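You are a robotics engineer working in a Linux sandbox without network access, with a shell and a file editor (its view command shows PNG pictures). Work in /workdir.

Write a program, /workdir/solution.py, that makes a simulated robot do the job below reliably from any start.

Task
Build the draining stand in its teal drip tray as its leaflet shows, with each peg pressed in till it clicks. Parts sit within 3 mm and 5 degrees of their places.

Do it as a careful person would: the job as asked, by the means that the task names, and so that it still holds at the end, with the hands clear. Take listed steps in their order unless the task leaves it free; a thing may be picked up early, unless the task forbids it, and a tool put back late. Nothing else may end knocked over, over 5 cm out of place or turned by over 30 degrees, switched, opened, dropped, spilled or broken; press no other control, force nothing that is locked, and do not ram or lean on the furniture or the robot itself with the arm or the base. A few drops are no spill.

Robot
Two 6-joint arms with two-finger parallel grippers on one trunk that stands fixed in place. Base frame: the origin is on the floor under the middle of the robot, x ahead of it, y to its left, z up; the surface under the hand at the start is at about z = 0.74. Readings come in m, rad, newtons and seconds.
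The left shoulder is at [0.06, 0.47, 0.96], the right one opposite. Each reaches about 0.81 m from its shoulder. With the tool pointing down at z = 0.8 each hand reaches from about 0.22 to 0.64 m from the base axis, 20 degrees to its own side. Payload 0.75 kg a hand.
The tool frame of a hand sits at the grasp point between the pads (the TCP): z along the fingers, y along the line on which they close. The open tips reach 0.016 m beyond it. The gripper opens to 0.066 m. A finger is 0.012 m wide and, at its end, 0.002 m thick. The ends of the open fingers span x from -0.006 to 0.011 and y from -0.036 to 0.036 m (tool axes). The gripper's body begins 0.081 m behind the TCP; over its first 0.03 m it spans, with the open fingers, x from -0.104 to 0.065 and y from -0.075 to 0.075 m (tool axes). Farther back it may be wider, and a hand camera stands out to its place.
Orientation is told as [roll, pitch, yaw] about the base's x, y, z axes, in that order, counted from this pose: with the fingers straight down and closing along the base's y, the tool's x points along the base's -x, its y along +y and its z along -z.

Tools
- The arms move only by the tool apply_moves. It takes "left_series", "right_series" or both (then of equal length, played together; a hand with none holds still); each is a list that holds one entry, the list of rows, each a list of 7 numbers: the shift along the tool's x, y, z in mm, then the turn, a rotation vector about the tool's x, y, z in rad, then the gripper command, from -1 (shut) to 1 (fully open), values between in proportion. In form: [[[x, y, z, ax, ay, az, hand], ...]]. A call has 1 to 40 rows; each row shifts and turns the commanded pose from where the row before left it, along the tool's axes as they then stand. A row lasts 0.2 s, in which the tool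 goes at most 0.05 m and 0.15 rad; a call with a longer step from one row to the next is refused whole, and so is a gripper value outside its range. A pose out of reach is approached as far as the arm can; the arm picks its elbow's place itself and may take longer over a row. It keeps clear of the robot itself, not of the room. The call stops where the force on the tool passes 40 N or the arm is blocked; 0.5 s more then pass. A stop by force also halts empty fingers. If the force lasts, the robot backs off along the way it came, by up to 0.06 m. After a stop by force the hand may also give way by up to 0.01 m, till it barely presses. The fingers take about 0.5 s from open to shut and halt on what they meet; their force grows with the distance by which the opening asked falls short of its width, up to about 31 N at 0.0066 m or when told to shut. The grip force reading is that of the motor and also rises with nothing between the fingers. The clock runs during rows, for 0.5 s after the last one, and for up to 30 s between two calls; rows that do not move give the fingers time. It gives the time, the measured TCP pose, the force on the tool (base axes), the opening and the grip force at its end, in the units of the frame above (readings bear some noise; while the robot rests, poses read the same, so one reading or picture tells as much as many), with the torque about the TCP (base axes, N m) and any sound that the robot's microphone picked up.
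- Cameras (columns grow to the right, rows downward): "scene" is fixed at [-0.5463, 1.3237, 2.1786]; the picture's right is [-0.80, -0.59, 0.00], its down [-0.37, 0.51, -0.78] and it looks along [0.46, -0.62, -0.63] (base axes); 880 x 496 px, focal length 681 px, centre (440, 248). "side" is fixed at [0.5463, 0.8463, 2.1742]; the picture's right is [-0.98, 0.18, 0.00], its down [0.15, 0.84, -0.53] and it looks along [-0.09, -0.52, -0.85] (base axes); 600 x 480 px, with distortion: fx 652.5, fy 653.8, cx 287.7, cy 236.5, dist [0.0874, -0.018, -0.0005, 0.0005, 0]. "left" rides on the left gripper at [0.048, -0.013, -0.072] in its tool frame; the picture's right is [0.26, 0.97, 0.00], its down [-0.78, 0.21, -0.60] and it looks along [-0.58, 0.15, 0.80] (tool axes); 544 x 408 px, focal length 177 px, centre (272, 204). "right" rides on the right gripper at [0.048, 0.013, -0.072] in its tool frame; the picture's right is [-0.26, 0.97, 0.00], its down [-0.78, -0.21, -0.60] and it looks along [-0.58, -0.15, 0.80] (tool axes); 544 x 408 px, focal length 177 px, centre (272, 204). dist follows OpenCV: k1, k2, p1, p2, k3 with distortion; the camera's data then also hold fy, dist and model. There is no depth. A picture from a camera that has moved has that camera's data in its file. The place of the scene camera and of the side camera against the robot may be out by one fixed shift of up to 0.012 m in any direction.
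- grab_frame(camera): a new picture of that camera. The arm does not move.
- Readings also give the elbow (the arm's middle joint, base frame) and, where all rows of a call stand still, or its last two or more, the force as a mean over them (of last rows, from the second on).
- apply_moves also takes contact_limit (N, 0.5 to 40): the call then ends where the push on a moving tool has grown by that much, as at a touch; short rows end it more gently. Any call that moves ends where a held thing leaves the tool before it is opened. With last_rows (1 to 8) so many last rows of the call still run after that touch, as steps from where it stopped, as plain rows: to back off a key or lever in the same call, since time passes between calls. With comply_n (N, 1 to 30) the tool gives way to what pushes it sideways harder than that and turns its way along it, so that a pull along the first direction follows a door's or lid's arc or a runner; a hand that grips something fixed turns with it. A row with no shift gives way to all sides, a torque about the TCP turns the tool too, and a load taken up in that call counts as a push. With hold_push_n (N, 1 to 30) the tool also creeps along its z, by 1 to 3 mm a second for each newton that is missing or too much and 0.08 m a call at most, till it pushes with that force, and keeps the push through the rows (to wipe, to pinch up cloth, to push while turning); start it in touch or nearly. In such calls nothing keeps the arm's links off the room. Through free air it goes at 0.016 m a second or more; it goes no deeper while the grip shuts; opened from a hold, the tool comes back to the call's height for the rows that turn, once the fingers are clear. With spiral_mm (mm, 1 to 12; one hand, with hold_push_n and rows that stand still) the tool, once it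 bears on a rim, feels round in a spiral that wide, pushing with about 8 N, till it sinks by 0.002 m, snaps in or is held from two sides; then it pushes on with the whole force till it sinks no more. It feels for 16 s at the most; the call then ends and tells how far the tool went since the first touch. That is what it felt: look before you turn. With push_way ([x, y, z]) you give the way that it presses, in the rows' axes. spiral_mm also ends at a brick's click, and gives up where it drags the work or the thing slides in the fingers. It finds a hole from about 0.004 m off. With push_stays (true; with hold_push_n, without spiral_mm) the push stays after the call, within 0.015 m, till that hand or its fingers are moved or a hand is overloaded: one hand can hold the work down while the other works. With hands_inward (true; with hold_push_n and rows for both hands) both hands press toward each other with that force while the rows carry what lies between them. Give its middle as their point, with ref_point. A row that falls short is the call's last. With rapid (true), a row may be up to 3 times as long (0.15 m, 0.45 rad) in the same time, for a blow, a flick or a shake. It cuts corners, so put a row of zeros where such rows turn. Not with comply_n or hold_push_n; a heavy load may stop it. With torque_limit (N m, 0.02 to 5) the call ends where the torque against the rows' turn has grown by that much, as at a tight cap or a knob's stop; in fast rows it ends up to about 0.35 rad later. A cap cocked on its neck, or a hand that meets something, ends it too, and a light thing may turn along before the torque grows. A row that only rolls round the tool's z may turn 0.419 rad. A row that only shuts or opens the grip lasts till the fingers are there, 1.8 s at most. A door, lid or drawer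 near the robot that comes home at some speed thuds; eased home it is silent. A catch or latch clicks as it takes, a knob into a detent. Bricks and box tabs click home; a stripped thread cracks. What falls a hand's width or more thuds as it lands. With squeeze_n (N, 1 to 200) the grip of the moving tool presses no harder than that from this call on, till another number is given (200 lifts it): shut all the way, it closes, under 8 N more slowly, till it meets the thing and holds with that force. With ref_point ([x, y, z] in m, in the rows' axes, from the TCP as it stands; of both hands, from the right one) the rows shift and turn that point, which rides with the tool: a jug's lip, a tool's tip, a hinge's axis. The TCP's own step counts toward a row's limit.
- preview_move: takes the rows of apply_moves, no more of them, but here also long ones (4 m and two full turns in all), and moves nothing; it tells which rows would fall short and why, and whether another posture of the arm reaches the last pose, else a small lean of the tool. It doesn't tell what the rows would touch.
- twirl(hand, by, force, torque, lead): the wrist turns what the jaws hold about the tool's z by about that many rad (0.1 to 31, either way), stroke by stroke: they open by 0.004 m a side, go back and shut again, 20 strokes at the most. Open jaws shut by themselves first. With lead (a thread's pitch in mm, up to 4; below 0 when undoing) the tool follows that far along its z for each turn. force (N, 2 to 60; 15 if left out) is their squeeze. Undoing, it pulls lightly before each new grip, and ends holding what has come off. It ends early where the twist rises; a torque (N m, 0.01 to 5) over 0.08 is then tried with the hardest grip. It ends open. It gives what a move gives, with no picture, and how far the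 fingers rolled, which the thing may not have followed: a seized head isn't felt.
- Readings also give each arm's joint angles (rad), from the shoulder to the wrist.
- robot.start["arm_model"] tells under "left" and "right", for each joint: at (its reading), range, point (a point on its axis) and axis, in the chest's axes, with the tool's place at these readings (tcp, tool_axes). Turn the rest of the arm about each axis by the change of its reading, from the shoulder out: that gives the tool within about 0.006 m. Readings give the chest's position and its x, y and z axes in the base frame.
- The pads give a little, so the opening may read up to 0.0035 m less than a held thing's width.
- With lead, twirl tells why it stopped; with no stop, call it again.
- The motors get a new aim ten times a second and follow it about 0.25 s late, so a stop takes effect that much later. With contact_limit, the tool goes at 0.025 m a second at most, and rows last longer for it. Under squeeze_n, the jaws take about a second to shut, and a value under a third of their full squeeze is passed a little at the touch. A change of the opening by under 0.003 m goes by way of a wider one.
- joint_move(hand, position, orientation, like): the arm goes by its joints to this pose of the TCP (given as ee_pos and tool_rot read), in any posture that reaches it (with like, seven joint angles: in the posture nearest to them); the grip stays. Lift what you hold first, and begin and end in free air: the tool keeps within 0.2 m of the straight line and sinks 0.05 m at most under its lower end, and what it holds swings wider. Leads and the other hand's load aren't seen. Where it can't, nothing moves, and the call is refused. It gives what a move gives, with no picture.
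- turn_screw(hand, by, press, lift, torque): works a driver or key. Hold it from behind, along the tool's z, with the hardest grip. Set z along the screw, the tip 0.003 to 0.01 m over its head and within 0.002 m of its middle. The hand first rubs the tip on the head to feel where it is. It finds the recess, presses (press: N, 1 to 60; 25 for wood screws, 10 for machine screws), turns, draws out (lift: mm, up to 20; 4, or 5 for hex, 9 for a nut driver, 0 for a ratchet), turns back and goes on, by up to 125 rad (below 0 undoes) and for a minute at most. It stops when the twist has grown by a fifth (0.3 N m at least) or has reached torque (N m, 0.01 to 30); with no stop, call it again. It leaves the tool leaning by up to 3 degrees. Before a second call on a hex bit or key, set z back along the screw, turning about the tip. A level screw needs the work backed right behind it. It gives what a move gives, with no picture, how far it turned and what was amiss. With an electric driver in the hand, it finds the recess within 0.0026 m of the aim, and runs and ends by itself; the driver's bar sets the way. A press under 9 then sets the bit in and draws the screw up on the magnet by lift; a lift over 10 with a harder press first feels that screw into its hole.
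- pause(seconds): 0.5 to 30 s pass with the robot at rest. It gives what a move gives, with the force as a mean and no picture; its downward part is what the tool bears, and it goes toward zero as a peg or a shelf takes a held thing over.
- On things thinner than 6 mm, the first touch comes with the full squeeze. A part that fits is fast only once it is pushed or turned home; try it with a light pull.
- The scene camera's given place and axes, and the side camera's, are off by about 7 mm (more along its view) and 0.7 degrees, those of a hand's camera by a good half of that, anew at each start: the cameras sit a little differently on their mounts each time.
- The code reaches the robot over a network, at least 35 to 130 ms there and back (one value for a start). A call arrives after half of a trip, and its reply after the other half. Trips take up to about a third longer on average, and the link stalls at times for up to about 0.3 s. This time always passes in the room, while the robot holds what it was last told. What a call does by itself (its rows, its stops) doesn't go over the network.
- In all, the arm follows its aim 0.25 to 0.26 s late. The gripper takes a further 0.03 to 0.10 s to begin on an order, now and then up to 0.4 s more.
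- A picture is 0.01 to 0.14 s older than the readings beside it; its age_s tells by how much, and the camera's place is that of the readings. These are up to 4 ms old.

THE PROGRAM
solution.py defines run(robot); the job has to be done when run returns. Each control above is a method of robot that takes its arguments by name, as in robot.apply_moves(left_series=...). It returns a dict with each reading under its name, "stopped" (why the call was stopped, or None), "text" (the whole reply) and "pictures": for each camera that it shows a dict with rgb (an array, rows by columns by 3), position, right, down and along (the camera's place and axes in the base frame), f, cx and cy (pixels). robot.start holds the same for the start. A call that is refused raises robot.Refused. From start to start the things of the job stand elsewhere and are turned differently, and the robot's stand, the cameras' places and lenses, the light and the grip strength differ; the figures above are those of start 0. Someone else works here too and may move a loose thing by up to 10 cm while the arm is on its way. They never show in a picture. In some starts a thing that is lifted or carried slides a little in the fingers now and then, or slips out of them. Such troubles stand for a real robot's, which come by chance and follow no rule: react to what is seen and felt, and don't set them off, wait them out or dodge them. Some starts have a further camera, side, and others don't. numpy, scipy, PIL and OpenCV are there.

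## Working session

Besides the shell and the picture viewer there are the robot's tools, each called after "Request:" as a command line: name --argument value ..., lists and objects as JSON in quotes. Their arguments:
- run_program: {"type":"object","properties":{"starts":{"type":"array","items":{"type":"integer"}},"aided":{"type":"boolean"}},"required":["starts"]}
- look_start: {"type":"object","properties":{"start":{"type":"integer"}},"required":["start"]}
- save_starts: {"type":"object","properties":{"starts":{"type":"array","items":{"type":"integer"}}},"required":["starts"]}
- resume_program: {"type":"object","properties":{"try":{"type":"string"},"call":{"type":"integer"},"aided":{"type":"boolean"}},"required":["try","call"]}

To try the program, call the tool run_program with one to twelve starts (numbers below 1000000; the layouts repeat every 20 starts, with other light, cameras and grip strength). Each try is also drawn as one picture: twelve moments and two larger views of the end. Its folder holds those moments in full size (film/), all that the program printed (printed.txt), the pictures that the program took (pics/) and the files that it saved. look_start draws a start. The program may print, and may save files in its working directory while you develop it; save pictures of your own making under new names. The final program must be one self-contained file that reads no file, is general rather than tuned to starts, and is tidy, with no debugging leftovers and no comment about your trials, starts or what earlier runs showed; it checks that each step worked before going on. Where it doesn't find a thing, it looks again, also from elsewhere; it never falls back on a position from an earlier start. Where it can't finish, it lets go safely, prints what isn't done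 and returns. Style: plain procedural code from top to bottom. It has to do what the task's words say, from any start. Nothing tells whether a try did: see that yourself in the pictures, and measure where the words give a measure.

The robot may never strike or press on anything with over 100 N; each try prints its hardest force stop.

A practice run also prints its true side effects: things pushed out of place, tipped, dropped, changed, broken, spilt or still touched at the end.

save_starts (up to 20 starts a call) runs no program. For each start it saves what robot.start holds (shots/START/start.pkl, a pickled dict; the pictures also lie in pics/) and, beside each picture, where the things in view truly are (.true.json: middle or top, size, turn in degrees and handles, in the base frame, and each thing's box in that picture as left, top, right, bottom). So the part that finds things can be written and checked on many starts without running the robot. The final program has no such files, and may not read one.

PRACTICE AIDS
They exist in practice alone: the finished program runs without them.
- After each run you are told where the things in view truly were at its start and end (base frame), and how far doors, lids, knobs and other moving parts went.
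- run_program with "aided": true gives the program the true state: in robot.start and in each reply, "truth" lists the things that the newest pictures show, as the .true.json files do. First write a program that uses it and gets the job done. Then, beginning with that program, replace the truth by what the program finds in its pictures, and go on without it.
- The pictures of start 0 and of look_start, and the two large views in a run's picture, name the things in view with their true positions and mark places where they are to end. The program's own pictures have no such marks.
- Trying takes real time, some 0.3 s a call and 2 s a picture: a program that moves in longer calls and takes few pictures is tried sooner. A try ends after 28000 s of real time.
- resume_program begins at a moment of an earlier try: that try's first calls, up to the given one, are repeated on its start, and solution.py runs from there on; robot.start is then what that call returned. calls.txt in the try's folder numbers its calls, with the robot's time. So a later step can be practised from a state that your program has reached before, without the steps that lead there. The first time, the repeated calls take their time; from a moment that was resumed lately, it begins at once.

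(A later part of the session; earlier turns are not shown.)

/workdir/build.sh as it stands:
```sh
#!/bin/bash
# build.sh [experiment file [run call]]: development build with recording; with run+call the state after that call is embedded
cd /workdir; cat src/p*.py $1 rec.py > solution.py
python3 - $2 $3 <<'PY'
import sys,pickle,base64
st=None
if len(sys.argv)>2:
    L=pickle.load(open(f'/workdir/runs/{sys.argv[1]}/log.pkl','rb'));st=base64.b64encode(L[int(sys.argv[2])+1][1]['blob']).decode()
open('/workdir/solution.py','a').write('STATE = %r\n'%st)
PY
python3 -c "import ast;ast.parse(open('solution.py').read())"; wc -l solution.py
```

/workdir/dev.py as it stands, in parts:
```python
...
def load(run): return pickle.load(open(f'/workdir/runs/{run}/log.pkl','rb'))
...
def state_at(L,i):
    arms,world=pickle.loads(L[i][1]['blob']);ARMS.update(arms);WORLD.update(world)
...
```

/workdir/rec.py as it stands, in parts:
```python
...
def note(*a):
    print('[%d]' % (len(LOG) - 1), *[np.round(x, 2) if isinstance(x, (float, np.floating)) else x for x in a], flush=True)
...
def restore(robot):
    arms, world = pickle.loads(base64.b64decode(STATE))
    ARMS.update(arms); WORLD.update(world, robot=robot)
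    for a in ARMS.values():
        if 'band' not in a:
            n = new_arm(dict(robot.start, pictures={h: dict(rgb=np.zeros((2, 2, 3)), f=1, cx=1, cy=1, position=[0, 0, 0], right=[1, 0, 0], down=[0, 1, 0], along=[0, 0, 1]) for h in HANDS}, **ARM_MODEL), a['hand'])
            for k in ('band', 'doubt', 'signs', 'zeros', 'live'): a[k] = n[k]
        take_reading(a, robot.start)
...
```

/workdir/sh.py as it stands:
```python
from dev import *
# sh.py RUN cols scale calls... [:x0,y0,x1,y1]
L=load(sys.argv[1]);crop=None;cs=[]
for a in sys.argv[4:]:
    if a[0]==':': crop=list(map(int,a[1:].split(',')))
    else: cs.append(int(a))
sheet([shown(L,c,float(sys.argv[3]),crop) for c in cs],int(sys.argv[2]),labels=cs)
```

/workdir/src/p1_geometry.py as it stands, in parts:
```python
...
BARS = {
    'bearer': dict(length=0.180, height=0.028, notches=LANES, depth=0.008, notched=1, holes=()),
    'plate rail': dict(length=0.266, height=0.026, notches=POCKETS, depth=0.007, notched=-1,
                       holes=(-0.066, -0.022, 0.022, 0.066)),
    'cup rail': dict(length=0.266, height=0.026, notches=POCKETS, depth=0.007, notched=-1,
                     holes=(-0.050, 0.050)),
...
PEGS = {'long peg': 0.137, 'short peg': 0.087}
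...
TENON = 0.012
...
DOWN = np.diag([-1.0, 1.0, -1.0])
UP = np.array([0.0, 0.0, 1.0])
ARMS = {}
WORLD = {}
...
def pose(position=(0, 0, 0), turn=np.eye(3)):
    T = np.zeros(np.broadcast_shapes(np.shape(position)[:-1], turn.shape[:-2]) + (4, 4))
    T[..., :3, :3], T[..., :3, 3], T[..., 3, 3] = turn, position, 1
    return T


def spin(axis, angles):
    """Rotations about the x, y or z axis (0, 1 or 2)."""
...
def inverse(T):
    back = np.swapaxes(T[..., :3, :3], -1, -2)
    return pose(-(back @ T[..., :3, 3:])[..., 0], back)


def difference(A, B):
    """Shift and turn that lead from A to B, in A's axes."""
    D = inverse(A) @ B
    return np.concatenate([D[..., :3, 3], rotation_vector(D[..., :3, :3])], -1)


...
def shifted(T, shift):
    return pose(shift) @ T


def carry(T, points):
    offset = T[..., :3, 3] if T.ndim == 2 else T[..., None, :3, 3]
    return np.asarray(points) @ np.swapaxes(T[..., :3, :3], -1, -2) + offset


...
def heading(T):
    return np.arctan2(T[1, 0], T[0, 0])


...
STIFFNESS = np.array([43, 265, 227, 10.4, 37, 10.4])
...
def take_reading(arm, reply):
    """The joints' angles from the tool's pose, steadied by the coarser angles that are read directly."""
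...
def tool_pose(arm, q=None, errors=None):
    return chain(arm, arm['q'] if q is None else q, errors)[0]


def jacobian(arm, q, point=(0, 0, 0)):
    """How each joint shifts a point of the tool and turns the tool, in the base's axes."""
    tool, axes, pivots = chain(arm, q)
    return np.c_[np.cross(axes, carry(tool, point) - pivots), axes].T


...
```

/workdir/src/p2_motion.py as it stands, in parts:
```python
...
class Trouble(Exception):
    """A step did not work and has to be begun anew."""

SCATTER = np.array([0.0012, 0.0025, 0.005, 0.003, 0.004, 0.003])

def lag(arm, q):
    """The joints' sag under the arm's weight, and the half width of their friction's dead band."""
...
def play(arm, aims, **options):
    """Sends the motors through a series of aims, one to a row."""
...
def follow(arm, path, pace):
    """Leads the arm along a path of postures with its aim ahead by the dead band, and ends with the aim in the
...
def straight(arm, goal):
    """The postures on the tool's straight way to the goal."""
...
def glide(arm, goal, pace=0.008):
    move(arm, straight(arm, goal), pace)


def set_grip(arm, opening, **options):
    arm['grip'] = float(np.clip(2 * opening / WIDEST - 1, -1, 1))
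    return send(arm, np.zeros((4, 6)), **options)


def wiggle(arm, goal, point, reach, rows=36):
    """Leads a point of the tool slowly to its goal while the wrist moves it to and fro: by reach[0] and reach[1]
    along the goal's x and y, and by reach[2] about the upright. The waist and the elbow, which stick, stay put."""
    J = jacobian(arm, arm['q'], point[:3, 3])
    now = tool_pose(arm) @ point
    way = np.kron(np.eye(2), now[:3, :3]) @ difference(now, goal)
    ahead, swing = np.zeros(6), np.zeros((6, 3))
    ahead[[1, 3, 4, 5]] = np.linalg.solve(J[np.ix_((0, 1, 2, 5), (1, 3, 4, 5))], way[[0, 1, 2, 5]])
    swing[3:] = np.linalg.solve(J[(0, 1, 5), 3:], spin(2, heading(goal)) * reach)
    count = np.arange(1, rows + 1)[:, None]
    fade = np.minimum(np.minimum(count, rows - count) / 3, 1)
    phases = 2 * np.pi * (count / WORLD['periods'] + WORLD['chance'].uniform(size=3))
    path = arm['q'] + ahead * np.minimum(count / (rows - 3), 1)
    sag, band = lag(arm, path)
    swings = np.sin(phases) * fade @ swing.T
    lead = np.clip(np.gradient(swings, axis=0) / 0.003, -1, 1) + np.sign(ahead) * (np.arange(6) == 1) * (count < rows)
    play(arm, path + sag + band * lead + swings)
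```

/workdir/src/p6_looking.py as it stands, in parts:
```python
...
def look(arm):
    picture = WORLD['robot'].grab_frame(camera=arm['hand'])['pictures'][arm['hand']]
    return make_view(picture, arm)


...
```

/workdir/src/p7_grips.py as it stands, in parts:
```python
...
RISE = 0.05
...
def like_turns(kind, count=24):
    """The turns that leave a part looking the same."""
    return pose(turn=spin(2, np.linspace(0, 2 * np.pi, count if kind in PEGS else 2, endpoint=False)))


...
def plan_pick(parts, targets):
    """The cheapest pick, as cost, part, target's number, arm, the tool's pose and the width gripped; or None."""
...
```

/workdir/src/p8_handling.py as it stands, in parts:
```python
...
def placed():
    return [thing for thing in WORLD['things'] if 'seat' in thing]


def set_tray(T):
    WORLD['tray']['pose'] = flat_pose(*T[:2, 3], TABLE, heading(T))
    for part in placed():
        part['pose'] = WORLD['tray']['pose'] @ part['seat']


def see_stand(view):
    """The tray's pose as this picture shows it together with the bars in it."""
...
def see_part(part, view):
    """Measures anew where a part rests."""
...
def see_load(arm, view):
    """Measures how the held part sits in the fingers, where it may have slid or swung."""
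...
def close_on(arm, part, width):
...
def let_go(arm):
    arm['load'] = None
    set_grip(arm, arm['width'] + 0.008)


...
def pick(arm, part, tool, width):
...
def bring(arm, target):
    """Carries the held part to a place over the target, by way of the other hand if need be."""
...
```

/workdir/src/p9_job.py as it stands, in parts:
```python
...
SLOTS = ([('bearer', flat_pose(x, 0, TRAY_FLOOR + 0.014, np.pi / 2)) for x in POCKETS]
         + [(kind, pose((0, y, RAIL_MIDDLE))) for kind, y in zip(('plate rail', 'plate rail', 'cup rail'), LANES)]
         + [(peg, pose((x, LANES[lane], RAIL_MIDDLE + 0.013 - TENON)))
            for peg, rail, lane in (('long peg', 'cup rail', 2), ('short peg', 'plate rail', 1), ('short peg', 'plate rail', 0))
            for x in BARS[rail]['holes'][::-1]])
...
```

View /workdir/v/a.png

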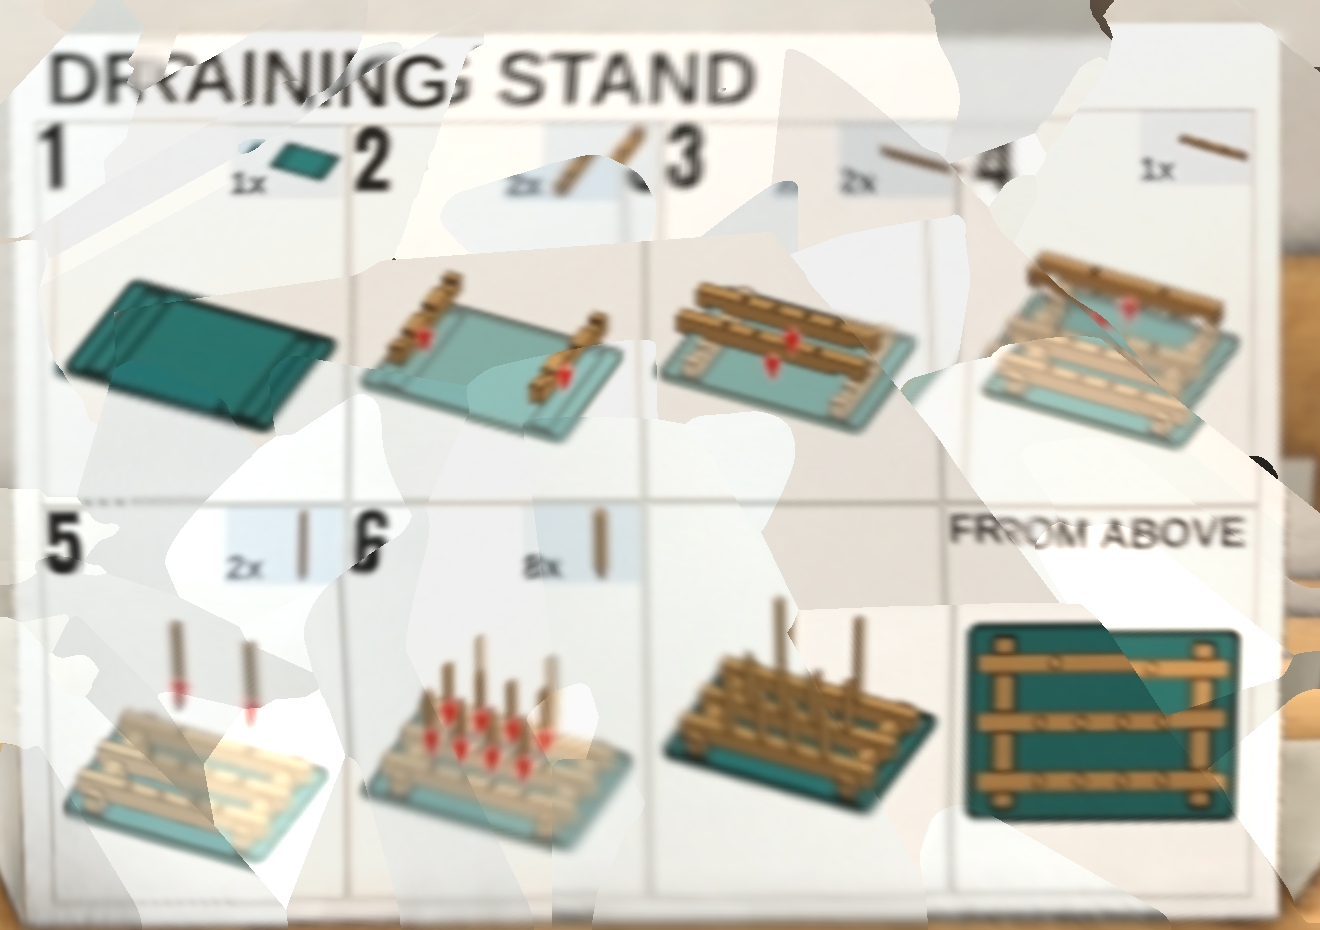

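```bash
cd /workdir; python3 - <<'E'
import pickle,glob,collections,re
c=collections.Counter();K=collections.Counter()
for f in sorted(glob.glob('runs/02*/log.pkl')+glob.glob('runs/013*/log.pkl')):
    L=pickle.load(open(f,'rb'))
    for l in L:
        r=l[2]
        K.update(r.keys())
        if 'text' in r:
            for x in r['text'].split('\n'): c[re.sub(r'[-0-9.]+','#',x)[:100]]+=1
for k,v in c.items(): print(k,v)
print(K)
E
tail -4 runs/024_start0/calls.txt
cat > e9.py <<'E'


def run(robot):
    restore(robot)
    np.set_printoptions(formatter={'float': lambda x: '%5.1f' % x})
    arm = ARMS['right']; other = ARMS['left']
    part = [t for t in WORLD['things'] if t['kind'] == 'short peg' and t['pose'][1, 3] > -0.2][0]
    target = part['pose']
    tips = pose((0.0025, 0, 0.016))
    top = pose(carry(target, (0, 0, 0.087)), spin(2, heading(tool_pose(arm) @ pose(turn=DOWN))) @ DOWN)
    follow(arm, straight(arm, shifted(top, 0.008 * UP) @ inverse(tips)), 0.008)
    set_grip(arm, 0.025)
    glide(arm, shifted(top, -0.03 * UP) @ inverse(tips))
    close_on(arm, part, 0.013)
    look(other)
    for k in range(4):
        follow(arm, straight(arm, shifted(tool_pose(arm), 0.005 * UP)), 0.004)
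        note(difference(target, part['pose']) * 1000, arm['force'])
        look(other)
E
./build.sh e9.py 024_start0 27
```

```text
time_s: # 204
left_ee_pos: [#, #, #] 204
left_tool_rot: [#, #, #] 204
left_force: [#, #, #] 204
left_ft_torque: [#, #, #] 204
left_grip_width: # 204
left_grasp_force: # 204
left_joint angles: [#, #, #, #, #, #, #] 204
left_elbow: [#, #, #] 204
right_ee_pos: [#, #, #] 204
right_tool_rot: [#, #, #] 204
right_force: [#, #, #] 204
right_ft_torque: [#, #, #] 204
right_grip_width: # 204
right_grasp_force: # 204
right_joint angles: [#, #, #, #, #, #, #] 204
right_elbow: [#, #, #] 204
left joints allow a turn about the tool's z of: [#, #] 136
chest position: [#, #, #] 204
chest axes: [[#, #, #], [#, #, #], [#, #, #]] 204
taken 87
left_mean force: [#, #, #] 42
right_mean force: [#, #, #] 42
right joints allow a turn about the tool's z of: [#, #] 68
stopped in row # (right hand): the held thing left the tool; the commanded pose is now the measured  1
Counter({'stopped': 291, 'text': 291, 'pictures': 291, 'time_s': 208, 'left_ee_pos': 208, 'left_tool_rot': 208, 'left_force': 208, 'left_ft_torque': 208, 'left_grip_width': 208, 'left_grasp_force': 208, 'left_joint angles': 208, 'left_elbow': 208, 'right_ee_pos': 208, 'right_tool_rot': 208, 'right_force': 208, 'right_ft_torque': 208, 'right_grip_width': 208, 'right_grasp_force': 208, 'right_joint angles': 208, 'right_elbow': 208, 'chest position': 208, 'chest axes': 208, "left joints allow a turn about the tool's z of": 136, 'taken': 87, "right joints allow a turn about the tool's z of": 68, 'left_mean force': 42, 'right_mean force': 42, 'arm_model': 6, 'stopped in row 15 (right hand)': 1})
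230 469.8 s apply_moves
231 471.4 s apply_moves
232 471.5 s grab_frame
233 471.6 s grab_frame
1524 solution.py
```

Request:
resume_program --try "024_start0" --call 233

```text
start 0: the program ran to its end; ended at 489 s after 13 calls; force stops 0; side effects: drain peg2 is still touched; picture: runs/025_start0/film.png
truly, at the start (base frame, m): drip tray middle [0.436, -0.051, 0.747], turned -86.0 degrees; cross bearer middle [0.56, 0.228, 0.762], turned -18.0 degrees; cross bearer middle [0.534, 0.152, 0.762], turned 177.0 degrees; plate rail middle [0.46, 0.355, 0.761], turned 0.0 degrees; plate rail middle [0.516, 0.453, 0.753], turned 7.0 degrees; cup rail middle [0.46, 0.305, 0.761], turned 0.0 degrees; short peg middle [0.358, -0.33, 0.793], turned -97.0 degrees; short peg middle [0.352, -0.375, 0.793], turned -97.0 degrees; short peg middle [0.405, -0.335, 0.793], turned -97.0 degrees; short peg middle [0.4, -0.381, 0.793], turned -97.0 degrees; short peg middle [0.453, -0.341, 0.793], turned -97.0 degrees; short peg middle [0.448, -0.386, 0.793], turned -97.0 degrees; short peg middle [0.501, -0.346, 0.793], turned -97.0 degrees; short peg middle [0.495, -0.392, 0.793], turned -97.0 degrees; long peg middle [0.548, -0.352, 0.818], turned -97.0 degrees; long peg middle [0.543, -0.398, 0.818], turned -97.0 degrees
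truly, at the end (base frame, m): drip tray middle [0.436, -0.051, 0.747], turned -86.0 degrees; cross bearer middle [0.428, 0.053, 0.759], turned 4.0 degrees; cross bearer middle [0.443, -0.156, 0.759], turned 4.0 degrees; plate rail middle [0.374, -0.056, 0.77], turned 94.0 degrees; plate rail middle [0.516, 0.453, 0.753], turned 7.0 degrees; cup rail middle [0.46, 0.305, 0.761], turned 0.0 degrees; short peg middle [0.358, -0.33, 0.793], turned -97.0 degrees; short peg middle [0.352, -0.375, 0.793], turned -97.0 degrees; short peg middle [0.376, -0.123, 0.837], turned -155.0 degrees; short peg middle [0.4, -0.381, 0.793], turned -97.0 degrees; short peg middle [0.453, -0.341, 0.793], turned -97.0 degrees; short peg middle [0.448, -0.386, 0.793], turned -97.0 degrees; short peg middle [0.501, -0.346, 0.793], turned -97.0 degrees; short peg middle [0.495, -0.392, 0.793], turned -97.0 degrees; long peg middle [0.548, -0.352, 0.818], turned -97.0 degrees; long peg middle [0.543, -0.398, 0.818], turned -97.0 degrees
[4] closed 11.7 of 13.0
[6] [ -0.1  -0.6   5.4   0.4   0.8  -0.2] [  4.2   4.2  -1.3]
[8] [ -0.2  -1.6  11.2   1.3   2.3  -0.4] [ -0.2  -0.2  -0.4]
[10] [ -0.7  -2.1  16.7   3.0   4.7  -2.3] [  2.6   3.1  -0.2]
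[12] [ -1.2  -2.7  22.0   4.8   7.4  -2.6] [  2.5   2.6   0.8]
cpu 0 calls 15 pictures 5
```

```bash
cd /workdir; python3 - <<'E'
s=open('src/p2_motion.py').read()
s=s.replace("WORLD['periods']","(7.0, 5.3, 9.1)")
s+='''

def push(arm, posture, point, force):
    """Sets the motors so that, at this posture, a point of the tool bears straight down with the force."""
    sag, band = lag(arm, posture)
    aim = posture + sag + band * (np.arange(6) == 1) - force * jacobian(arm, posture, point)[2] / STIFFNESS
    return play(arm, np.vstack([(arm['aim'] + aim) / 2, np.tile(aim, (4, 1))]))
'''
open('src/p2_motion.py','w').write(s)
E
cat > src/p9z_tmp.py <<'E'


def nearest_like(part, target):
    ways = target @ like_turns(part['kind'], 360)
    return ways[np.argmax(np.einsum('kij,ij->k', ways[:, :3, :3], part['pose'][:3, :3]))]


ENTRY = {'bearer': 0.008, 'plate rail': 0.015, 'cup rail': 0.015, 'long peg': TENON, 'short peg': TENON}


def place(arm, number):
    part, seat = arm['load'], SLOTS[number][1]
    for rise in (0.015, 0.005, None):
        view = look(arm)
        see_load(arm, view)
        target = nearest_like(part, see_stand(view) @ seat)
        note('OFF', difference(target, part['pose']) * 1000)
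        if rise:
            glide(arm, shifted(target, (rise + ENTRY[part['kind']]) * UP) @ inverse(arm['hold']))
    for n in range(5):
        height = difference(target, part['pose'])[2]
        wiggle(arm, shifted(target, max(height - 0.007, -0.003) * UP), arm['hold'], (0.002, 0.002, 0.012 * (part['kind'] in BARS)))
        d = difference(target, part['pose'])
        note('   ', d * 1000, 'F', arm['force'])
        if d[2] < 0.002: break
    if part['kind'] in PEGS:
        base = arm['q'].copy()
        for F in (3, 6, 9, 12):
            r = push(arm, base, arm['hold'][:3, 3], F)
            note(F, difference(target, part['pose']) * 1000, 'F', arm['force'], extra(r))
        push(arm, base, arm['hold'][:3, 3], 0)
    let_go(arm)
    part.update(seat=inverse(WORLD['tray']['pose']) @ target, slot=number, pose=target)
    if part['kind'] in PEGS:
        part['sunk'] = True
        tips = pose((0.0025, 0, 0.016))
        top = pose(carry(target, (0, 0, PEGS[part['kind']])), tool_pose(arm)[:3, :3])
        note('lean', top[2, 2])
        glide(arm, shifted(top, 0.012 * UP) @ inverse(tips))
        set_grip(arm, 0.005)
        glide(arm, shifted(top, 0.004 * UP) @ inverse(tips))
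        wiggle(arm, shifted(top, -0.002 * UP), tips, (0, 0, 0), 10)
        base = arm['q'].copy()
        for F in (5, 10, 15, 20, 25, 30):
            r = push(arm, base, tips[:3, 3], F)
            note(F, difference(top, tool_pose(arm) @ tips) * 1000, 'F', arm['force'], extra(r))
        push(arm, base, tips[:3, 3], 0)
    glide(arm, shifted(tool_pose(arm), RISE * UP))
    view = look(arm)
    see_stand(view)
    see_part(dict(part), view)


def extra(r):
    return [l for l in r['text'].split('\n') if not l.startswith(('left', 'right', 'chest', 'time_s'))]


def step():
    free = [n for n in range(len(SLOTS)) if n not in [p['slot'] for p in placed()]]
    kind = SLOTS[free[0]][0]
    targets = {n: WORLD['tray']['pose'] @ SLOTS[n][1] for n in (free if kind in BARS else free[:1]) if SLOTS[n][0] == kind}
    cost, part, number, arm, tool, width = plan_pick([t for t in WORLD['things'] if t['kind'] == kind and 'seat' not in t], targets)
    note('PLAN', kind, number, arm['hand'], cost)
    pick(arm, part, tool, width)
    arm = bring(arm, targets[number])
    place(arm, number)
E
cat > e10.py <<'E'


def run(robot):
    restore(robot)
    np.set_printoptions(formatter={'float': lambda x: '%5.1f' % x})
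    for p in placed(): p['seat'] = SLOTS[p['slot']][1]
    set_tray(WORLD['tray']['pose'])
    for k in range(3): step()
E
./build.sh e10.py 013_start0 81
```

```text
1546 solution.py
```

Request:
resume_program --try "013_start0" --call 178

```text
start 0: the program ran to its end; ended at 402 s after 23 calls; force stops 0; side effects: none; picture: runs/026_start0/film.png
truly, at the start (base frame, m): drip tray middle [0.436, -0.051, 0.747], turned -86.0 degrees; cross bearer middle [0.56, 0.228, 0.762], turned -18.0 degrees; cross bearer middle [0.534, 0.152, 0.762], turned 177.0 degrees; plate rail middle [0.46, 0.355, 0.761], turned 0.0 degrees; plate rail middle [0.516, 0.453, 0.753], turned 7.0 degrees; cup rail middle [0.46, 0.305, 0.761], turned 0.0 degrees; short peg middle [0.358, -0.33, 0.793], turned -97.0 degrees; short peg middle [0.352, -0.375, 0.793], turned -97.0 degrees; short peg middle [0.405, -0.335, 0.793], turned -97.0 degrees; short peg middle [0.4, -0.381, 0.793], turned -97.0 degrees; short peg middle [0.453, -0.341, 0.793], turned -97.0 degrees; short peg middle [0.448, -0.386, 0.793], turned -97.0 degrees; short peg middle [0.501, -0.346, 0.793], turned -97.0 degrees; short peg middle [0.495, -0.392, 0.793], turned -97.0 degrees; long peg middle [0.548, -0.352, 0.818], turned -97.0 degrees; long peg middle [0.543, -0.398, 0.818], turned -97.0 degrees
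truly, at the end (base frame, m): drip tray middle [0.436, -0.051, 0.747], turned -86.0 degrees; cross bearer middle [0.429, 0.053, 0.759], turned 4.0 degrees; cross bearer middle [0.445, -0.156, 0.759], turned 4.0 degrees; plate rail middle [0.375, -0.056, 0.77], turned 94.0 degrees; plate rail middle [0.437, -0.051, 0.77], turned 94.0 degrees; cup rail middle [0.46, 0.305, 0.761], turned 0.0 degrees; short peg middle [0.358, -0.33, 0.793], turned -97.0 degrees; short peg middle [0.352, -0.375, 0.793], turned -97.0 degrees; short peg middle [0.405, -0.335, 0.793], turned -97.0 degrees; short peg middle [0.4, -0.381, 0.793], turned -97.0 degrees; short peg middle [0.453, -0.341, 0.793], turned -97.0 degrees; short peg middle [0.448, -0.386, 0.793], turned -97.0 degrees; short peg middle [0.501, -0.346, 0.793], turned -97.0 degrees; short peg middle [0.495, -0.392, 0.793], turned -97.0 degrees; long peg middle [0.548, -0.352, 0.818], turned -97.0 degrees; long peg middle [0.543, -0.398, 0.818], turned -97.0 degrees
[0] PLAN plate rail 3 left 1.03
[4] part 0.89 96 [ -0.3   0.6  -0.8   0.0  -0.8  -2.0]
[5] miss [  0.2  -0.1  -1.5   1.8  -4.8   0.7]
[6] part 0.82 112 [  0.1  -0.3   1.0   0.2   3.2   0.5]
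[7] miss [  1.8  -0.2   1.0   1.7   3.6  -0.5]
[8] part 0.66 131 [ -0.2   0.1   0.1  -0.2  -0.4   0.5]
[9] closed 19.5 of 20.0
[11] load [0.71, 0.73, 0.72, 0.74, 0.71, 0.69, 0.74] 135 [  0.2  -0.3  -0.2  -0.5  -0.1  -0.2]
[14] load [0.88, 0.76, 0.87, 0.9, 0.88, 0.87, 0.87] 124 [ -0.4  -0.2   1.1  -3.6   4.9   0.6]
[14] stand 0.86 183 [  0.9  -0.2  -0.5  -6.7   1.7   3.3]
[14] OFF [ -1.3   4.7  51.2  -6.0   2.8  -5.4]
[16] load [0.91, 0.88, 0.92, 0.9, 0.88, 0.91, 0.9] 123 [  0.0  -0.1   0.1  -3.9   1.0   0.2]
[16] stand 0.88 170 [ -0.4  -0.1  -0.4  -8.0   1.4   0.8]
[16] OFF [ -2.2  -0.2  35.3  -7.2   7.9  -4.8]
[18] load [0.9, 0.9, 0.91, 0.92, 0.86, 0.9, 0.88] 112 [  0.0   0.0  -0.0  -2.9  -0.3   0.2]
[18] stand 0.7 148 [ -0.1   0.0  -0.4  -8.1   1.2  -0.9]
[18] OFF [  1.4   1.7  18.4  -3.3  -6.5  -1.4]
[19]     [ -0.1   0.5   8.9  -2.4  -1.5   3.0] F [  7.4  -8.5  -2.6]
[20]     [ -0.8  -0.4   1.5  -2.1  -2.1   3.1] F [ -2.0   2.6  -1.3]
[23] stand 0.77 322 [  0.6  -0.4  -0.6  -1.9   2.5  -2.1]
[23] part 0.0 0 [  0.0   0.0   0.0   0.0   0.0   0.0]
Traceback (most recent call last):
  File "solution.py", line 1540, in run
    try: _run(Rec(robot))
         ~~~~^^^^^^^^^^^^
  File "solution.py", line 1504, in run
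    for k in range(3): step()
                       ~~~~^^
  File "solution.py", line 1496, in step
    place(arm, number)
    ~~~~~^^^^^^^^^^^^^
  File "solution.py", line 1481, in place
    see_part(dict(part), view)
    ~~~~~~~~^^^^^^^^^^^^^^^^^^
  File "solution.py", line 1299, in see_part
    raise Trouble('the %s is not where it was' % part['kind'])
<run_path>.Trouble: the plate rail is not where it was

cpu 3 calls 25 pictures 8
```

```bash
cd /workdir; sed -i 's/see_part(dict(part), view)/see_part(part, view)/' src/p9z_tmp.py; sed -i 's/range(3)/range(2)/; /p\[.seat.\] = SLOTS/d' e10.py; tail -1 runs/026_start0/calls.txt; ./build.sh e10.py 026_start0 23
```

```text
201 402.1 s grab_frame
1545 solution.py
```

Request:
resume_program --try "026_start0" --call 201

```text
start 0: the program ran to its end; ended at 589 s after 68 calls; force stops 0; side effects: drain peg9 is still touched; picture: runs/027_start0/film.png
truly, at the start (base frame, m): drip tray middle [0.436, -0.051, 0.747], turned -86.0 degrees; cross bearer middle [0.56, 0.228, 0.762], turned -18.0 degrees; cross bearer middle [0.534, 0.152, 0.762], turned 177.0 degrees; plate rail middle [0.46, 0.355, 0.761], turned 0.0 degrees; plate rail middle [0.516, 0.453, 0.753], turned 7.0 degrees; cup rail middle [0.46, 0.305, 0.761], turned 0.0 degrees; short peg middle [0.358, -0.33, 0.793], turned -97.0 degrees; short peg middle [0.352, -0.375, 0.793], turned -97.0 degrees; short peg middle [0.405, -0.335, 0.793], turned -97.0 degrees; short peg middle [0.4, -0.381, 0.793], turned -97.0 degrees; short peg middle [0.453, -0.341, 0.793], turned -97.0 degrees; short peg middle [0.448, -0.386, 0.793], turned -97.0 degrees; short peg middle [0.501, -0.346, 0.793], turned -97.0 degrees; short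 peg middle [0.495, -0.392, 0.793], turned -97.0 degrees; long peg middle [0.548, -0.352, 0.818], turned -97.0 degrees; long peg middle [0.543, -0.398, 0.818], turned -97.0 degrees
truly, at the end (base frame, m): drip tray middle [0.436, -0.051, 0.747], turned -86.0 degrees; cross bearer middle [0.429, 0.054, 0.759], turned 4.0 degrees; cross bearer middle [0.445, -0.156, 0.759], turned 4.0 degrees; plate rail middle [0.375, -0.056, 0.77], turned 94.0 degrees; plate rail middle [0.437, -0.051, 0.77], turned 94.0 degrees; cup rail middle [0.5, -0.053, 0.777], turned 94.0 degrees; short peg middle [0.358, -0.33, 0.793], turned -97.0 degrees; short peg middle [0.352, -0.375, 0.793], turned -97.0 degrees; short peg middle [0.405, -0.335, 0.793], turned -97.0 degrees; short peg middle [0.4, -0.381, 0.793], turned -97.0 degrees; short peg middle [0.453, -0.341, 0.793], turned -97.0 degrees; short peg middle [0.448, -0.386, 0.793], turned -97.0 degrees; short peg middle [0.501, -0.346, 0.793], turned -97.0 degrees; short peg middle [0.495, -0.392, 0.793], turned -97.0 degrees; long peg middle [0.548, -0.352, 0.818], turned -97.0 degrees; long peg middle [0.508, -0.092, 0.924], turned -134.0 degrees
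7.2   0.0]
[35] closed 11.5 of 13.0
[37] load [0.84, 0.71, 0.73, 0.7, 0.77, 0.78, 0.83] 43 [  0.8  -0.2   0.2   5.1  -3.2   0.3]
[40] load [0.89, 0.86, 0.89, 0.58, 0.86, 0.8, 0.89] 38 [  0.4   1.0  -0.3   4.1  -0.0  -0.3]
[40] stand 0.84 538 [  0.2   0.9   0.9   1.3  -1.1  -0.8]
[40] OFF [ -2.2  -0.5  49.3  -1.8   5.8   2.7]
[42] load [0.85, 0.72, 0.84, 0.72, 0.76, 0.74, 0.87] 39 [ -0.1  -0.3  -0.2  -5.6   2.5  -0.2]
[42] stand 0.57 520 [ -0.4  -0.2   0.4  -1.2  -0.1  -0.3]
[42] OFF [  0.2   3.0  27.1   4.1  -0.6  -1.9]
[44] load [0.88, 0.86, 0.89, 0.72, 0.8, 0.77, 0.88] 37 [  0.3   0.3  -0.4  -1.8  -0.9   0.3]
[44] stand 0.56 519 [  0.3  -0.3   0.1  -2.2   0.3  -0.3]
[44] OFF [  0.0  -0.1  15.1  -2.9  -2.4  -0.2]
[45]     [  1.9   2.2  15.0   2.3  -3.9  -0.3] F [ -7.0  -5.9  -0.2]
[46]     [  1.0   3.1  14.4   1.0   1.0  -1.6] F [  6.4   4.3   5.5]
[47]     [  0.6   4.0  14.2   1.9   5.7  -3.1] F [  8.7   5.4   5.6]
[48]     [ -0.0   4.7  13.8   1.1   8.7  -2.1] F [ -1.7  -0.4   2.7]
[49]     [  0.7   2.9  13.6  -8.3   6.4  -1.2] F [ -7.4  -5.6   0.4]
[50] 3 [  0.7   2.5  13.4 -10.0   6.7  -1.2] F [ -7.4  -6.1   2.7] []
[51] 6 [  0.6   2.5  13.2 -12.0   7.8  -1.3] F [ -4.2  -3.4   7.1] []
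[52] 9 [  0.6   2.2  13.0 -14.5   7.6  -1.4] F [ -7.2  -4.7   9.4] []
[53] 12 [  0.6   2.2  12.9 -14.5   7.6  -1.4] F [ -3.0  -2.7  12.3] []
[55] lean -0.98
[60] 5 [ -5.3   0.1  -9.0   0.8 -16.1   2.3] F [ -2.5  -1.8   8.3] []
[61] 10 [ -3.0  -0.1  -6.7   2.4  -3.8   3.1] F [ -7.1  -5.6   8.7] []
[62] 15 [ -1.7   0.2  -1.8   1.2   5.1   3.2] F [  0.7   0.5  12.9] []
[63] 20 [  4.5   0.5   8.0   1.1  36.6   3.4] F [  0.1  -1.0  12.0] []
[64] 25 [ 11.0   0.4  15.8   1.9  57.5   3.3] F [  1.6   2.8  13.6] []
[65] 30 [ 16.4   0.5  23.8   1.6  84.2   2.8] F [ -0.2   0.8  12.2] []
[68] stand 0.61 519 [ -0.1   0.5   0.3  -0.0  -0.3  -2.0]
[68] part 0.21 60 [ -1.4   2.7  -0.0  -2.3  -2.2  -0.0]
Traceback (most recent call last):
  File "solution.py", line 1539, in run
    try: _run(Rec(robot))
         ~~~~^^^^^^^^^^^^
  File "solution.py", line 1503, in run
    for k in range(2): step()
                       ~~~~^^
  File "solution.py", line 1496, in step
    place(arm, number)
    ~~~~~^^^^^^^^^^^^^
  File "solution.py", line 1481, in place
    see_part(part, view)
    ~~~~~~~~^^^^^^^^^^^^
  File "solution.py", line 1299, in see_part
    raise Trouble('the %s is not where it was' % part['kind'])
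<run_path>.Trouble: the long peg is not where it was

cpu 9 calls 70 pictures 16
```

```bash
cd /workdir; head -36 runs/027_start0/printed.txt; python3 sh.py 027_start0 3 1.15 14 16 18 25 44 68
```

```text
[0] PLAN cup rail 4 left 1.7
[4] part 0.79 111 [ -0.3   0.5   0.3   0.3  -1.0   1.3]
[5] miss [  0.6  -0.4   2.6   0.1   8.2   6.7]
[6] part 0.76 102 [  0.1  -0.3  -0.2   0.8   2.8   1.5]
[7] miss [ -1.1   0.4   0.6   2.2  -3.3   0.4]
[8] part 0.9 78 [  0.2   0.1  -0.0   1.3  -1.3  -1.5]
[9] closed 19.8 of 20.0
[11] load [0.91, 0.87, 0.87, 0.87, 0.74, 0.91, 0.86] 81 [ -0.1  -0.5   0.3  -2.0   9.4   0.7]
[14] load [0.9, 0.85, 0.9, 0.89, 0.75, 0.86, 0.92] 102 [ -0.0  -0.1  -0.1  -4.3  -2.1  -0.8]
[14] stand 0.75 344 [  0.3   0.0  -1.0   0.3  -0.9   0.9]
[14] OFF [  1.1   2.3  50.8   0.6  -9.8  -6.1]
[16] load [0.92, 0.87, 0.92, 0.88, 0.76, 0.88, 0.87] 94 [  0.0  -0.0   0.1  -2.8  -0.6  -0.2]
[16] stand 0.71 261 [ -0.2  -0.4  -0.8   1.4   0.5  -2.6]
[16] OFF [  0.1   1.0  26.1   1.8  -3.8   4.5]
[18] load [0.89, 0.86, 0.9, 0.85, 0.76, 0.86, 0.9] 95 [ -0.0  -0.0   0.1  -1.4  -0.5  -0.2]
[18] stand 0.68 248 [  0.2   0.6  -0.8   2.2   1.0  -0.4]
[18] OFF [ -0.9  -0.2  21.0  -2.4  -0.5   2.4]
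[19]     [ -1.4  -0.5  12.7  -0.0  -7.0   1.2] F [ -6.1   6.1  -1.1]
[20]     [ -2.7  -0.2   7.7  -0.4  -8.6  -2.6] F [  4.7  -5.3  -1.4]
[21]     [ -4.8  -1.1   7.4  -7.7  -8.5  -0.6] F [  9.3  -9.0   1.5]
[22]     [ -4.9  -1.0   7.0 -10.7 -18.6  -0.8] F [ 10.9 -10.8   0.5]
[23]     [ -6.1  -1.2   6.6 -13.7 -26.7   1.2] F [ 11.1 -12.1  -0.9]
[26] stand 0.62 458 [ -0.3   0.0  -0.7   0.4  -0.8   2.4]
[26] part 0.76 81 [ -6.8  -0.1   6.6   0.1  -0.9  -4.5]
[26] PLAN long peg 5 right 0.17
[30] part 0.88 60 [ -0.1  -1.5   0.4  -0.8  -2.3   0.0]
[31] miss [  0.9   2.3   0.5  -7.1   4.3  -4.1]
[32] part 0.83 60 [  0.1   0.9  -0.4   1.7  -1.3  -0.0]
[33] miss [ -0.5  -1.1   0.2   3.9  -2.6  -2.8]
[34] part 0.92 57 [  0.6   1.6  -1.2  -4.7   7.2   0.0]
[35] closed 11.5 of 13.0
[37] load [0.84, 0.71, 0.73, 0.7, 0.77, 0.78, 0.83] 43 [  0.8  -0.2   0.2   5.1  -3.2   0.3]
[40] load [0.89, 0.86, 0.89, 0.58, 0.86, 0.8, 0.89] 38 [  0.4   1.0  -0.3   4.1  -0.0  -0.3]
[40] stand 0.84 538 [  0.2   0.9   0.9   1.3  -1.1  -0.8]
[40] OFF [ -2.2  -0.5  49.3  -1.8   5.8   2.7]
[42] load [0.85, 0.72, 0.84, 0.72, 0.76, 0.74, 0.87] 39 [ -0.1  -0.3  -0.2  -5.6   2.5  -0.2]Traceback (most recent call last):
  File "/workdir/sh.py", line 7, in <module>
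    sheet([shown(L,c,float(sys.argv[3]),crop) for c in cs],int(sys.argv[2]),labels=cs)
           ~~~~~^^^^^^^^^^^^^^^^^^^^^^^^^^^^^
  File "/workdir/dev.py", line 62, in shown
    v=view_at(L,i)
  File "/workdir/dev.py", line 60, in view_at
    state_at(L,i);c=L[i][1]['camera'];return make_view(L[i][2]['pictures'][c],ARMS.get(c))
                    ~~~~~~~^^^^^^^^^^
KeyError: 'camera'
```

View /workdir/v/a.png

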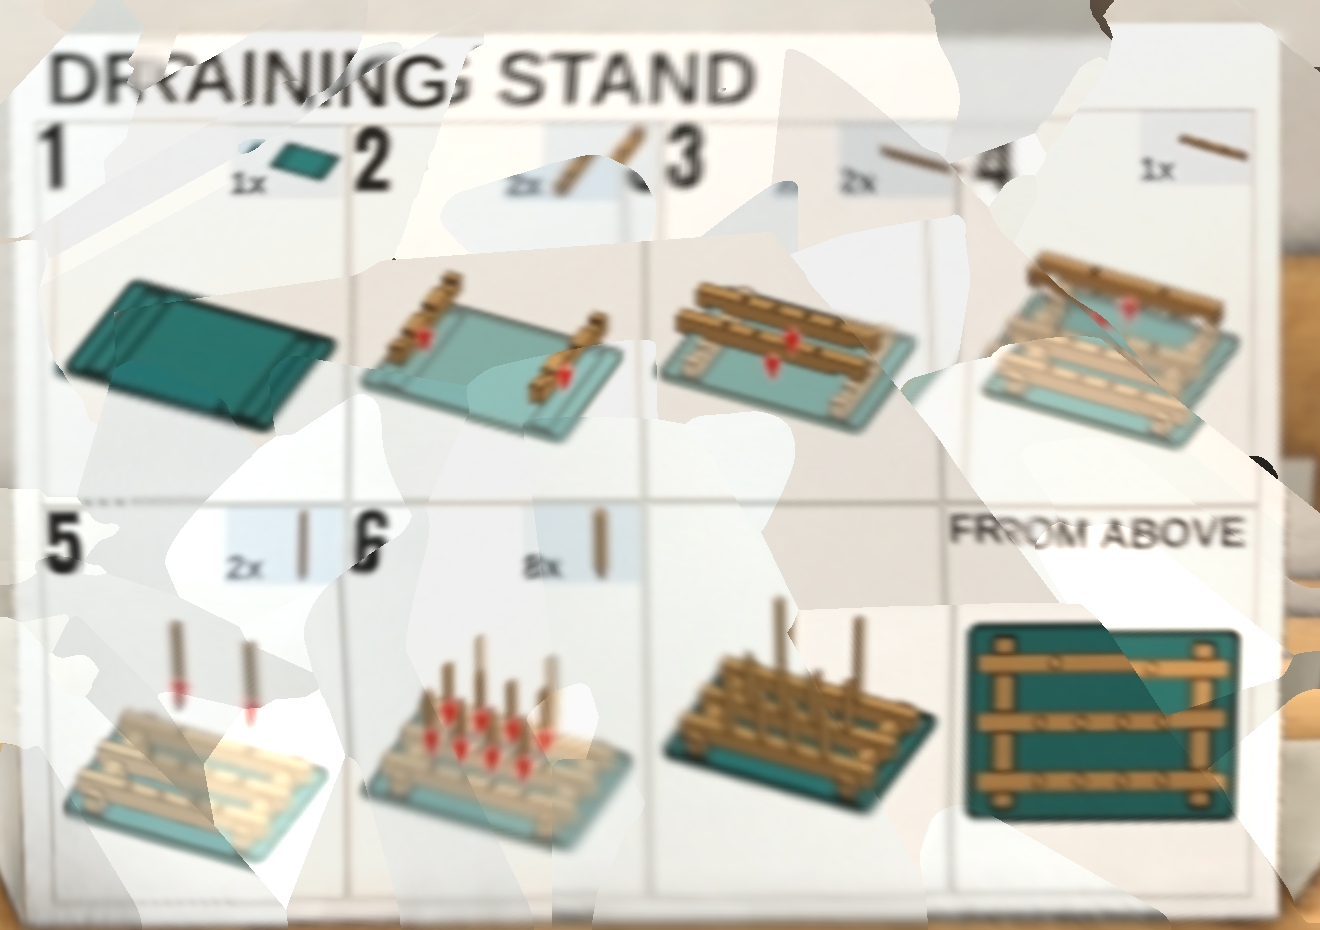

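```bash
cd /workdir; cat > t19.py <<'E'
from dev import *
np.set_printoptions(formatter={'float': lambda x: '%6.1f' % x})
L=load(sys.argv[1]);h=sys.argv[2]
for i in range(int(sys.argv[3]),int(sys.argv[4])+1):
    n,k,r=L[i]
    if n!='apply_moves' or h+'_series' not in k: continue
    state_at(L,i);arm=ARMS[h];q0=arm['q'].copy();aim=arm['aim']-lag(arm,q0)[0];take_reading(arm,r)
    print(i,len(k[h+'_series'][0]),'want',(aim-q0)*1000,'miss',(aim-arm['q'])*1000,'band',lag(arm,q0)[1]*1000,'q',np.round(q0,2).tolist())
print(jacobian(arm,arm['q'],arm['hold'][:3,3])*1000, np.degrees(np.arccos(-tool_pose(arm)[2,2])))
E
python3 t19.py 027_start0 left 12 23;python3 t19.py 027_start0 right 38 50
```

```text
12 18 want [ -36.1 -142.9  -37.9 -181.8 -468.3 -981.8] miss [  -2.9    1.1   -6.6    1.1   -4.5   -5.1] band [   3.4   15.4    7.8    2.2    6.7    4.1] q [-0.3, -0.45, 0.81, -0.15, 1.74, -0.3]
13 15 want [-401.6  274.7 -275.2  -67.0 -212.9 -975.0] miss [   1.0    0.6   -4.7   -0.8   -6.4   -1.2] band [   3.7   16.0    8.0    2.1    6.9    4.3] q [-0.34, -0.6, 0.78, -0.33, 1.27, -1.28]
15 9 want [   2.2   32.5    9.8  -16.5  -45.7   19.3] miss [   1.5   -5.7    0.2   -2.4    2.7    5.1] band [   3.7   17.7    8.1    2.1    7.1    4.3] q [-0.74, -0.32, 0.51, -0.4, 1.07, -2.25]
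17 7 want [   1.6   11.2   -0.4   -7.8   -9.6   14.7] miss [   0.9   -3.5   10.7   -4.0   -4.3    7.3] band [   4.1   17.6    8.1    2.2    7.0    5.0] q [-0.74, -0.28, 0.52, -0.41, 1.02, -2.24]
19 36 want [   0.0   11.2    0.0    3.0   -6.7    1.5] miss [   1.3  -14.1   24.9   -2.2  -11.8    4.6] band [   4.3   17.6    8.1    2.2    7.1    5.6] q [-0.74, -0.27, 0.51, -0.41, 1.01, -2.23]
20 36 want [   0.0   10.2    0.0    5.4    4.3    2.1] miss [   1.6   -6.6   17.6    4.2    1.9    1.0] band [   4.3   17.6    8.1    2.2    7.1    5.6] q [-0.74, -0.24, 0.48, -0.41, 1.02, -2.23]
21 36 want [   0.0    8.8    0.0   12.4   -3.8  -10.6] miss [   3.2    0.3   15.9    4.1   -3.4   -2.7] band [   4.3   17.6    8.1    2.2    7.1    5.6] q [-0.74, -0.23, 0.46, -0.41, 1.02, -2.23]
22 36 want [   0.0    6.4    0.0   21.2   12.7  -11.3] miss [   3.0    0.9   13.9    6.8    1.7    0.1] band [   4.3   17.7    8.1    2.2    7.1    5.6] q [-0.74, -0.22, 0.45, -0.4, 1.02, -2.24]
23 36 want [   0.0    6.4    0.0   18.4   13.0   -6.3] miss [   3.9   -5.6   26.1    3.8   -1.0    9.6] band [   4.3   17.7    8.1    2.2    7.1    5.6] q [-0.75, -0.21, 0.43, -0.38, 1.03, -2.25]
[[ 526.3 -136.1 -179.9  100.1 -177.3  -19.4]
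 [ 443.1  124.3  167.2  129.6  104.4   -1.9]
 [  -3.1 -682.8 -383.1  -78.4  -77.2    0.2]
 [   5.4  685.6  685.6  712.5  584.5   37.9]
 [   0.6  728.0  728.0 -672.1  727.5 -466.9]
 [1000.0   -4.1   -4.1 -201.7 -359.3 -883.5]] 27.929550957786823
38 11 want [  33.6 -100.6 -108.8  -83.8 -183.0 -167.5] miss [   2.6    4.1   -3.9    2.3   -5.8    2.6] band [   5.4   13.0    7.5    2.5    3.8    5.0] q [0.08, -0.9, 1.22, 0.19, 1.19, -1.36]
39 17 want [ 597.1  346.2 -402.4 -109.7  318.0 1574.5] miss [   0.0   -5.2    6.2   -4.3  -10.2    3.4] band [   6.3   12.6    7.7    2.3    4.2    4.7] q [0.11, -1.0, 1.12, 0.11, 1.02, -1.53]
41 9 want [   0.5   10.9   55.2   -7.1  -68.3    5.9] miss [   0.7   -2.5    2.6   -0.7    9.6   -0.7] band [   6.3   14.3    7.5    2.4    3.4    5.0] q [0.7, -0.65, 0.71, 0.0, 1.35, 0.05]
43 8 want [   0.8    0.2   33.8   -0.3  -28.5    0.2] miss [   0.6    0.5   -6.2    0.7    5.9   -0.5] band [   6.3   14.3    7.7    2.5    2.3    5.0] q [0.7, -0.64, 0.76, -0.01, 1.27, 0.05]
45 36 want [   0.0   12.9    0.0    1.1   -6.6   -0.0] miss [   1.0    8.7    6.0    1.8   -4.4    0.8] band [   6.3   14.3    7.3    2.5    1.9    5.0] q [0.7, -0.64, 0.8, -0.01, 1.23, 0.05]
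46 36 want [   0.0   11.9    0.0    6.4    2.6   -1.6] miss [   0.7    5.1   10.7    1.5   -3.2   -1.4] band [   6.3   14.3    7.3    2.5    1.9    5.0] q [0.7, -0.63, 0.8, -0.01, 1.23, 0.05]
47 36 want [   0.0   11.7    0.0    1.5    4.0   -1.9] miss [   1.7    8.0    6.2   -3.4    1.7   -0.8] band [   6.3   14.3    7.3    2.5    1.9    5.0] q [0.7, -0.63, 0.78, -0.0, 1.24, 0.05]
48 36 want [   0.0   11.6    0.0   -0.7    5.6   -2.9] miss [   0.2    6.7    7.6   -3.9    1.6   -1.1] band [   6.3   14.3    7.3    2.5    1.9    5.0] q [0.7, -0.62, 0.78, 0.0, 1.24, 0.05]
49 36 want [   0.0   11.4    0.0   -1.1   10.2   -2.3] miss [  -0.1    6.6    9.4    2.6   -3.3   -1.8] band [   6.3   14.4    7.3    2.5    1.9    5.0] q [0.7, -0.62, 0.77, 0.01, 1.24, 0.05]
50 5 want [  -0.0   21.0    4.4    0.8    2.8    0.0] miss [   0.0   20.0    5.5    0.7    0.8    0.1] band [   6.3   14.4    7.3    2.5    1.9    5.0] q [0.7, -0.61, 0.76, 0.0, 1.26, 0.05]
[[-371.0 -135.9 -270.8 -192.8 -235.5  -10.8]
 [ 446.6 -113.6 -227.0  229.2 -198.8   14.1]
 [   0.3 -580.5 -330.6   -2.6  -33.9   -0.1]
 [   0.7 -642.7 -642.7  757.3 -644.1  134.4]
 [  -0.2  766.1  766.1  635.4  764.9   98.5]
 [1000.0    0.6    0.6 -150.7  -11.4 -986.0]] 9.588779051173278
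```

```bash
cd /workdir; python3 - <<'E'
s=open('src/p2_motion.py').read()
a=s.index('def wiggle(');b=s.index('def push(')
s=s[:a]+'''def lower(arm, goal, point, swing):
    """Lowers a point of the tool toward its goal till it bears on something, and tells how high it then stands.
    The wrist steers and wiggles it: by swing[0] and swing[1] along the goal's x and y, by swing[2] about the upright."""
    rows = np.arange(1, 15)[:, None]
    fade = np.minimum(np.minimum(rows, len(rows) - rows) / 2, 1)
    aim, shortfall = None, -0.001
    for _ in range(30):
        now, J = tool_pose(arm) @ point, jacobian(arm, arm['q'], point[:3, 3])
        way = np.kron(np.eye(2), now[:3, :3]) @ difference(now, goal)
        note('    low', -(np.kron(np.eye(2), goal[:3, :3].T) @ way) * 1000, shortfall * 1000, arm['force']) if WORLD.get('jm') else 0
        if shortfall > 0.004 or way[2] > 0.004:
            break
        wrist = np.vstack([np.zeros((3, 3)), np.linalg.inv(J[(0, 1, 5), 3:])])
        down, band = np.linalg.solve(J, (0, 0, -STRIDE, 0, 0, 0)), lag(arm, arm['q'])[1]
        if aim is None:
            aim = arm['aim'] + band * np.clip(down / 0.002, -1, 1) * (np.arange(6) < 3)
        step = down + 0.6 * wrist @ np.clip(way[[0, 1, 5]], (-0.003, -0.003, -0.02), (0.003, 0.003, 0.02))
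        phases = 2 * np.pi * (rows / (7.0, 5.3, 9.1) + WORLD['chance'].uniform(size=3))
        swings = np.sin(phases) * fade * swing @ (wrist @ spin(2, heading(goal))).T
        lead = band * np.clip(np.gradient(swings, axis=0) / 0.003, -1, 1) * (rows < len(rows))
        play(arm, aim + step * np.minimum(rows / (len(rows) - 2), 1) + swings + lead)
        aim = arm['aim']
        shortfall = max(0, 0.8 * shortfall + STRIDE - (now - tool_pose(arm) @ point)[2, 3])
    return -way[2]


'''+s[b:]
s=s.replace("SCATTER = np","STRIDE = 0.003\nSCATTER = np")
open('src/p2_motion.py','w').write(s)
s=open('src/p9z_tmp.py').read()
a=s.index("    for rise in (0.015, 0.005, None):");b=s.index("    if part['kind'] in PEGS:\n        base")
s=s[:a]+'''    for rise in (0.012, None):
        view = look(arm)
        see_load(arm, view)
        target = nearest_like(part, see_stand(view) @ seat)
        note('OFF', difference(target, part['pose']) * 1000)
        if rise:
            glide(arm, shifted(target, (rise + ENTRY[part['kind']]) * UP) @ inverse(arm['hold']))
    for n in range(5):
        height = lower(arm, target, arm['hold'], (0.002, 0.002, 0.012 * (part['kind'] in BARS)))
        note('  HEIGHT', difference(target, part['pose']) * 1000, 'F', arm['force'])
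        if height < 0.002: break
        glide(arm, shifted(target, (height + 0.007) * UP) @ inverse(arm['hold']))
    else: raise Trouble('no')
'''+s[b:]
s=s.replace("wiggle(arm, shifted(top, -0.002 * UP), tips, (0, 0, 0), 10)","note('top', lower(arm, top, tips, (0, 0, 0)) * 1000)")
open('src/p9z_tmp.py','w').write(s)
E
sed -i "s/    for k in range(2): step()/    WORLD['jm'] = 1\n    for k in range(2): step()/" e10.py; sed -i "/note('jm'/d" src/p2_motion.py; ./build.sh e10.py 026_start0 23
```

```text
1553 solution.py
```

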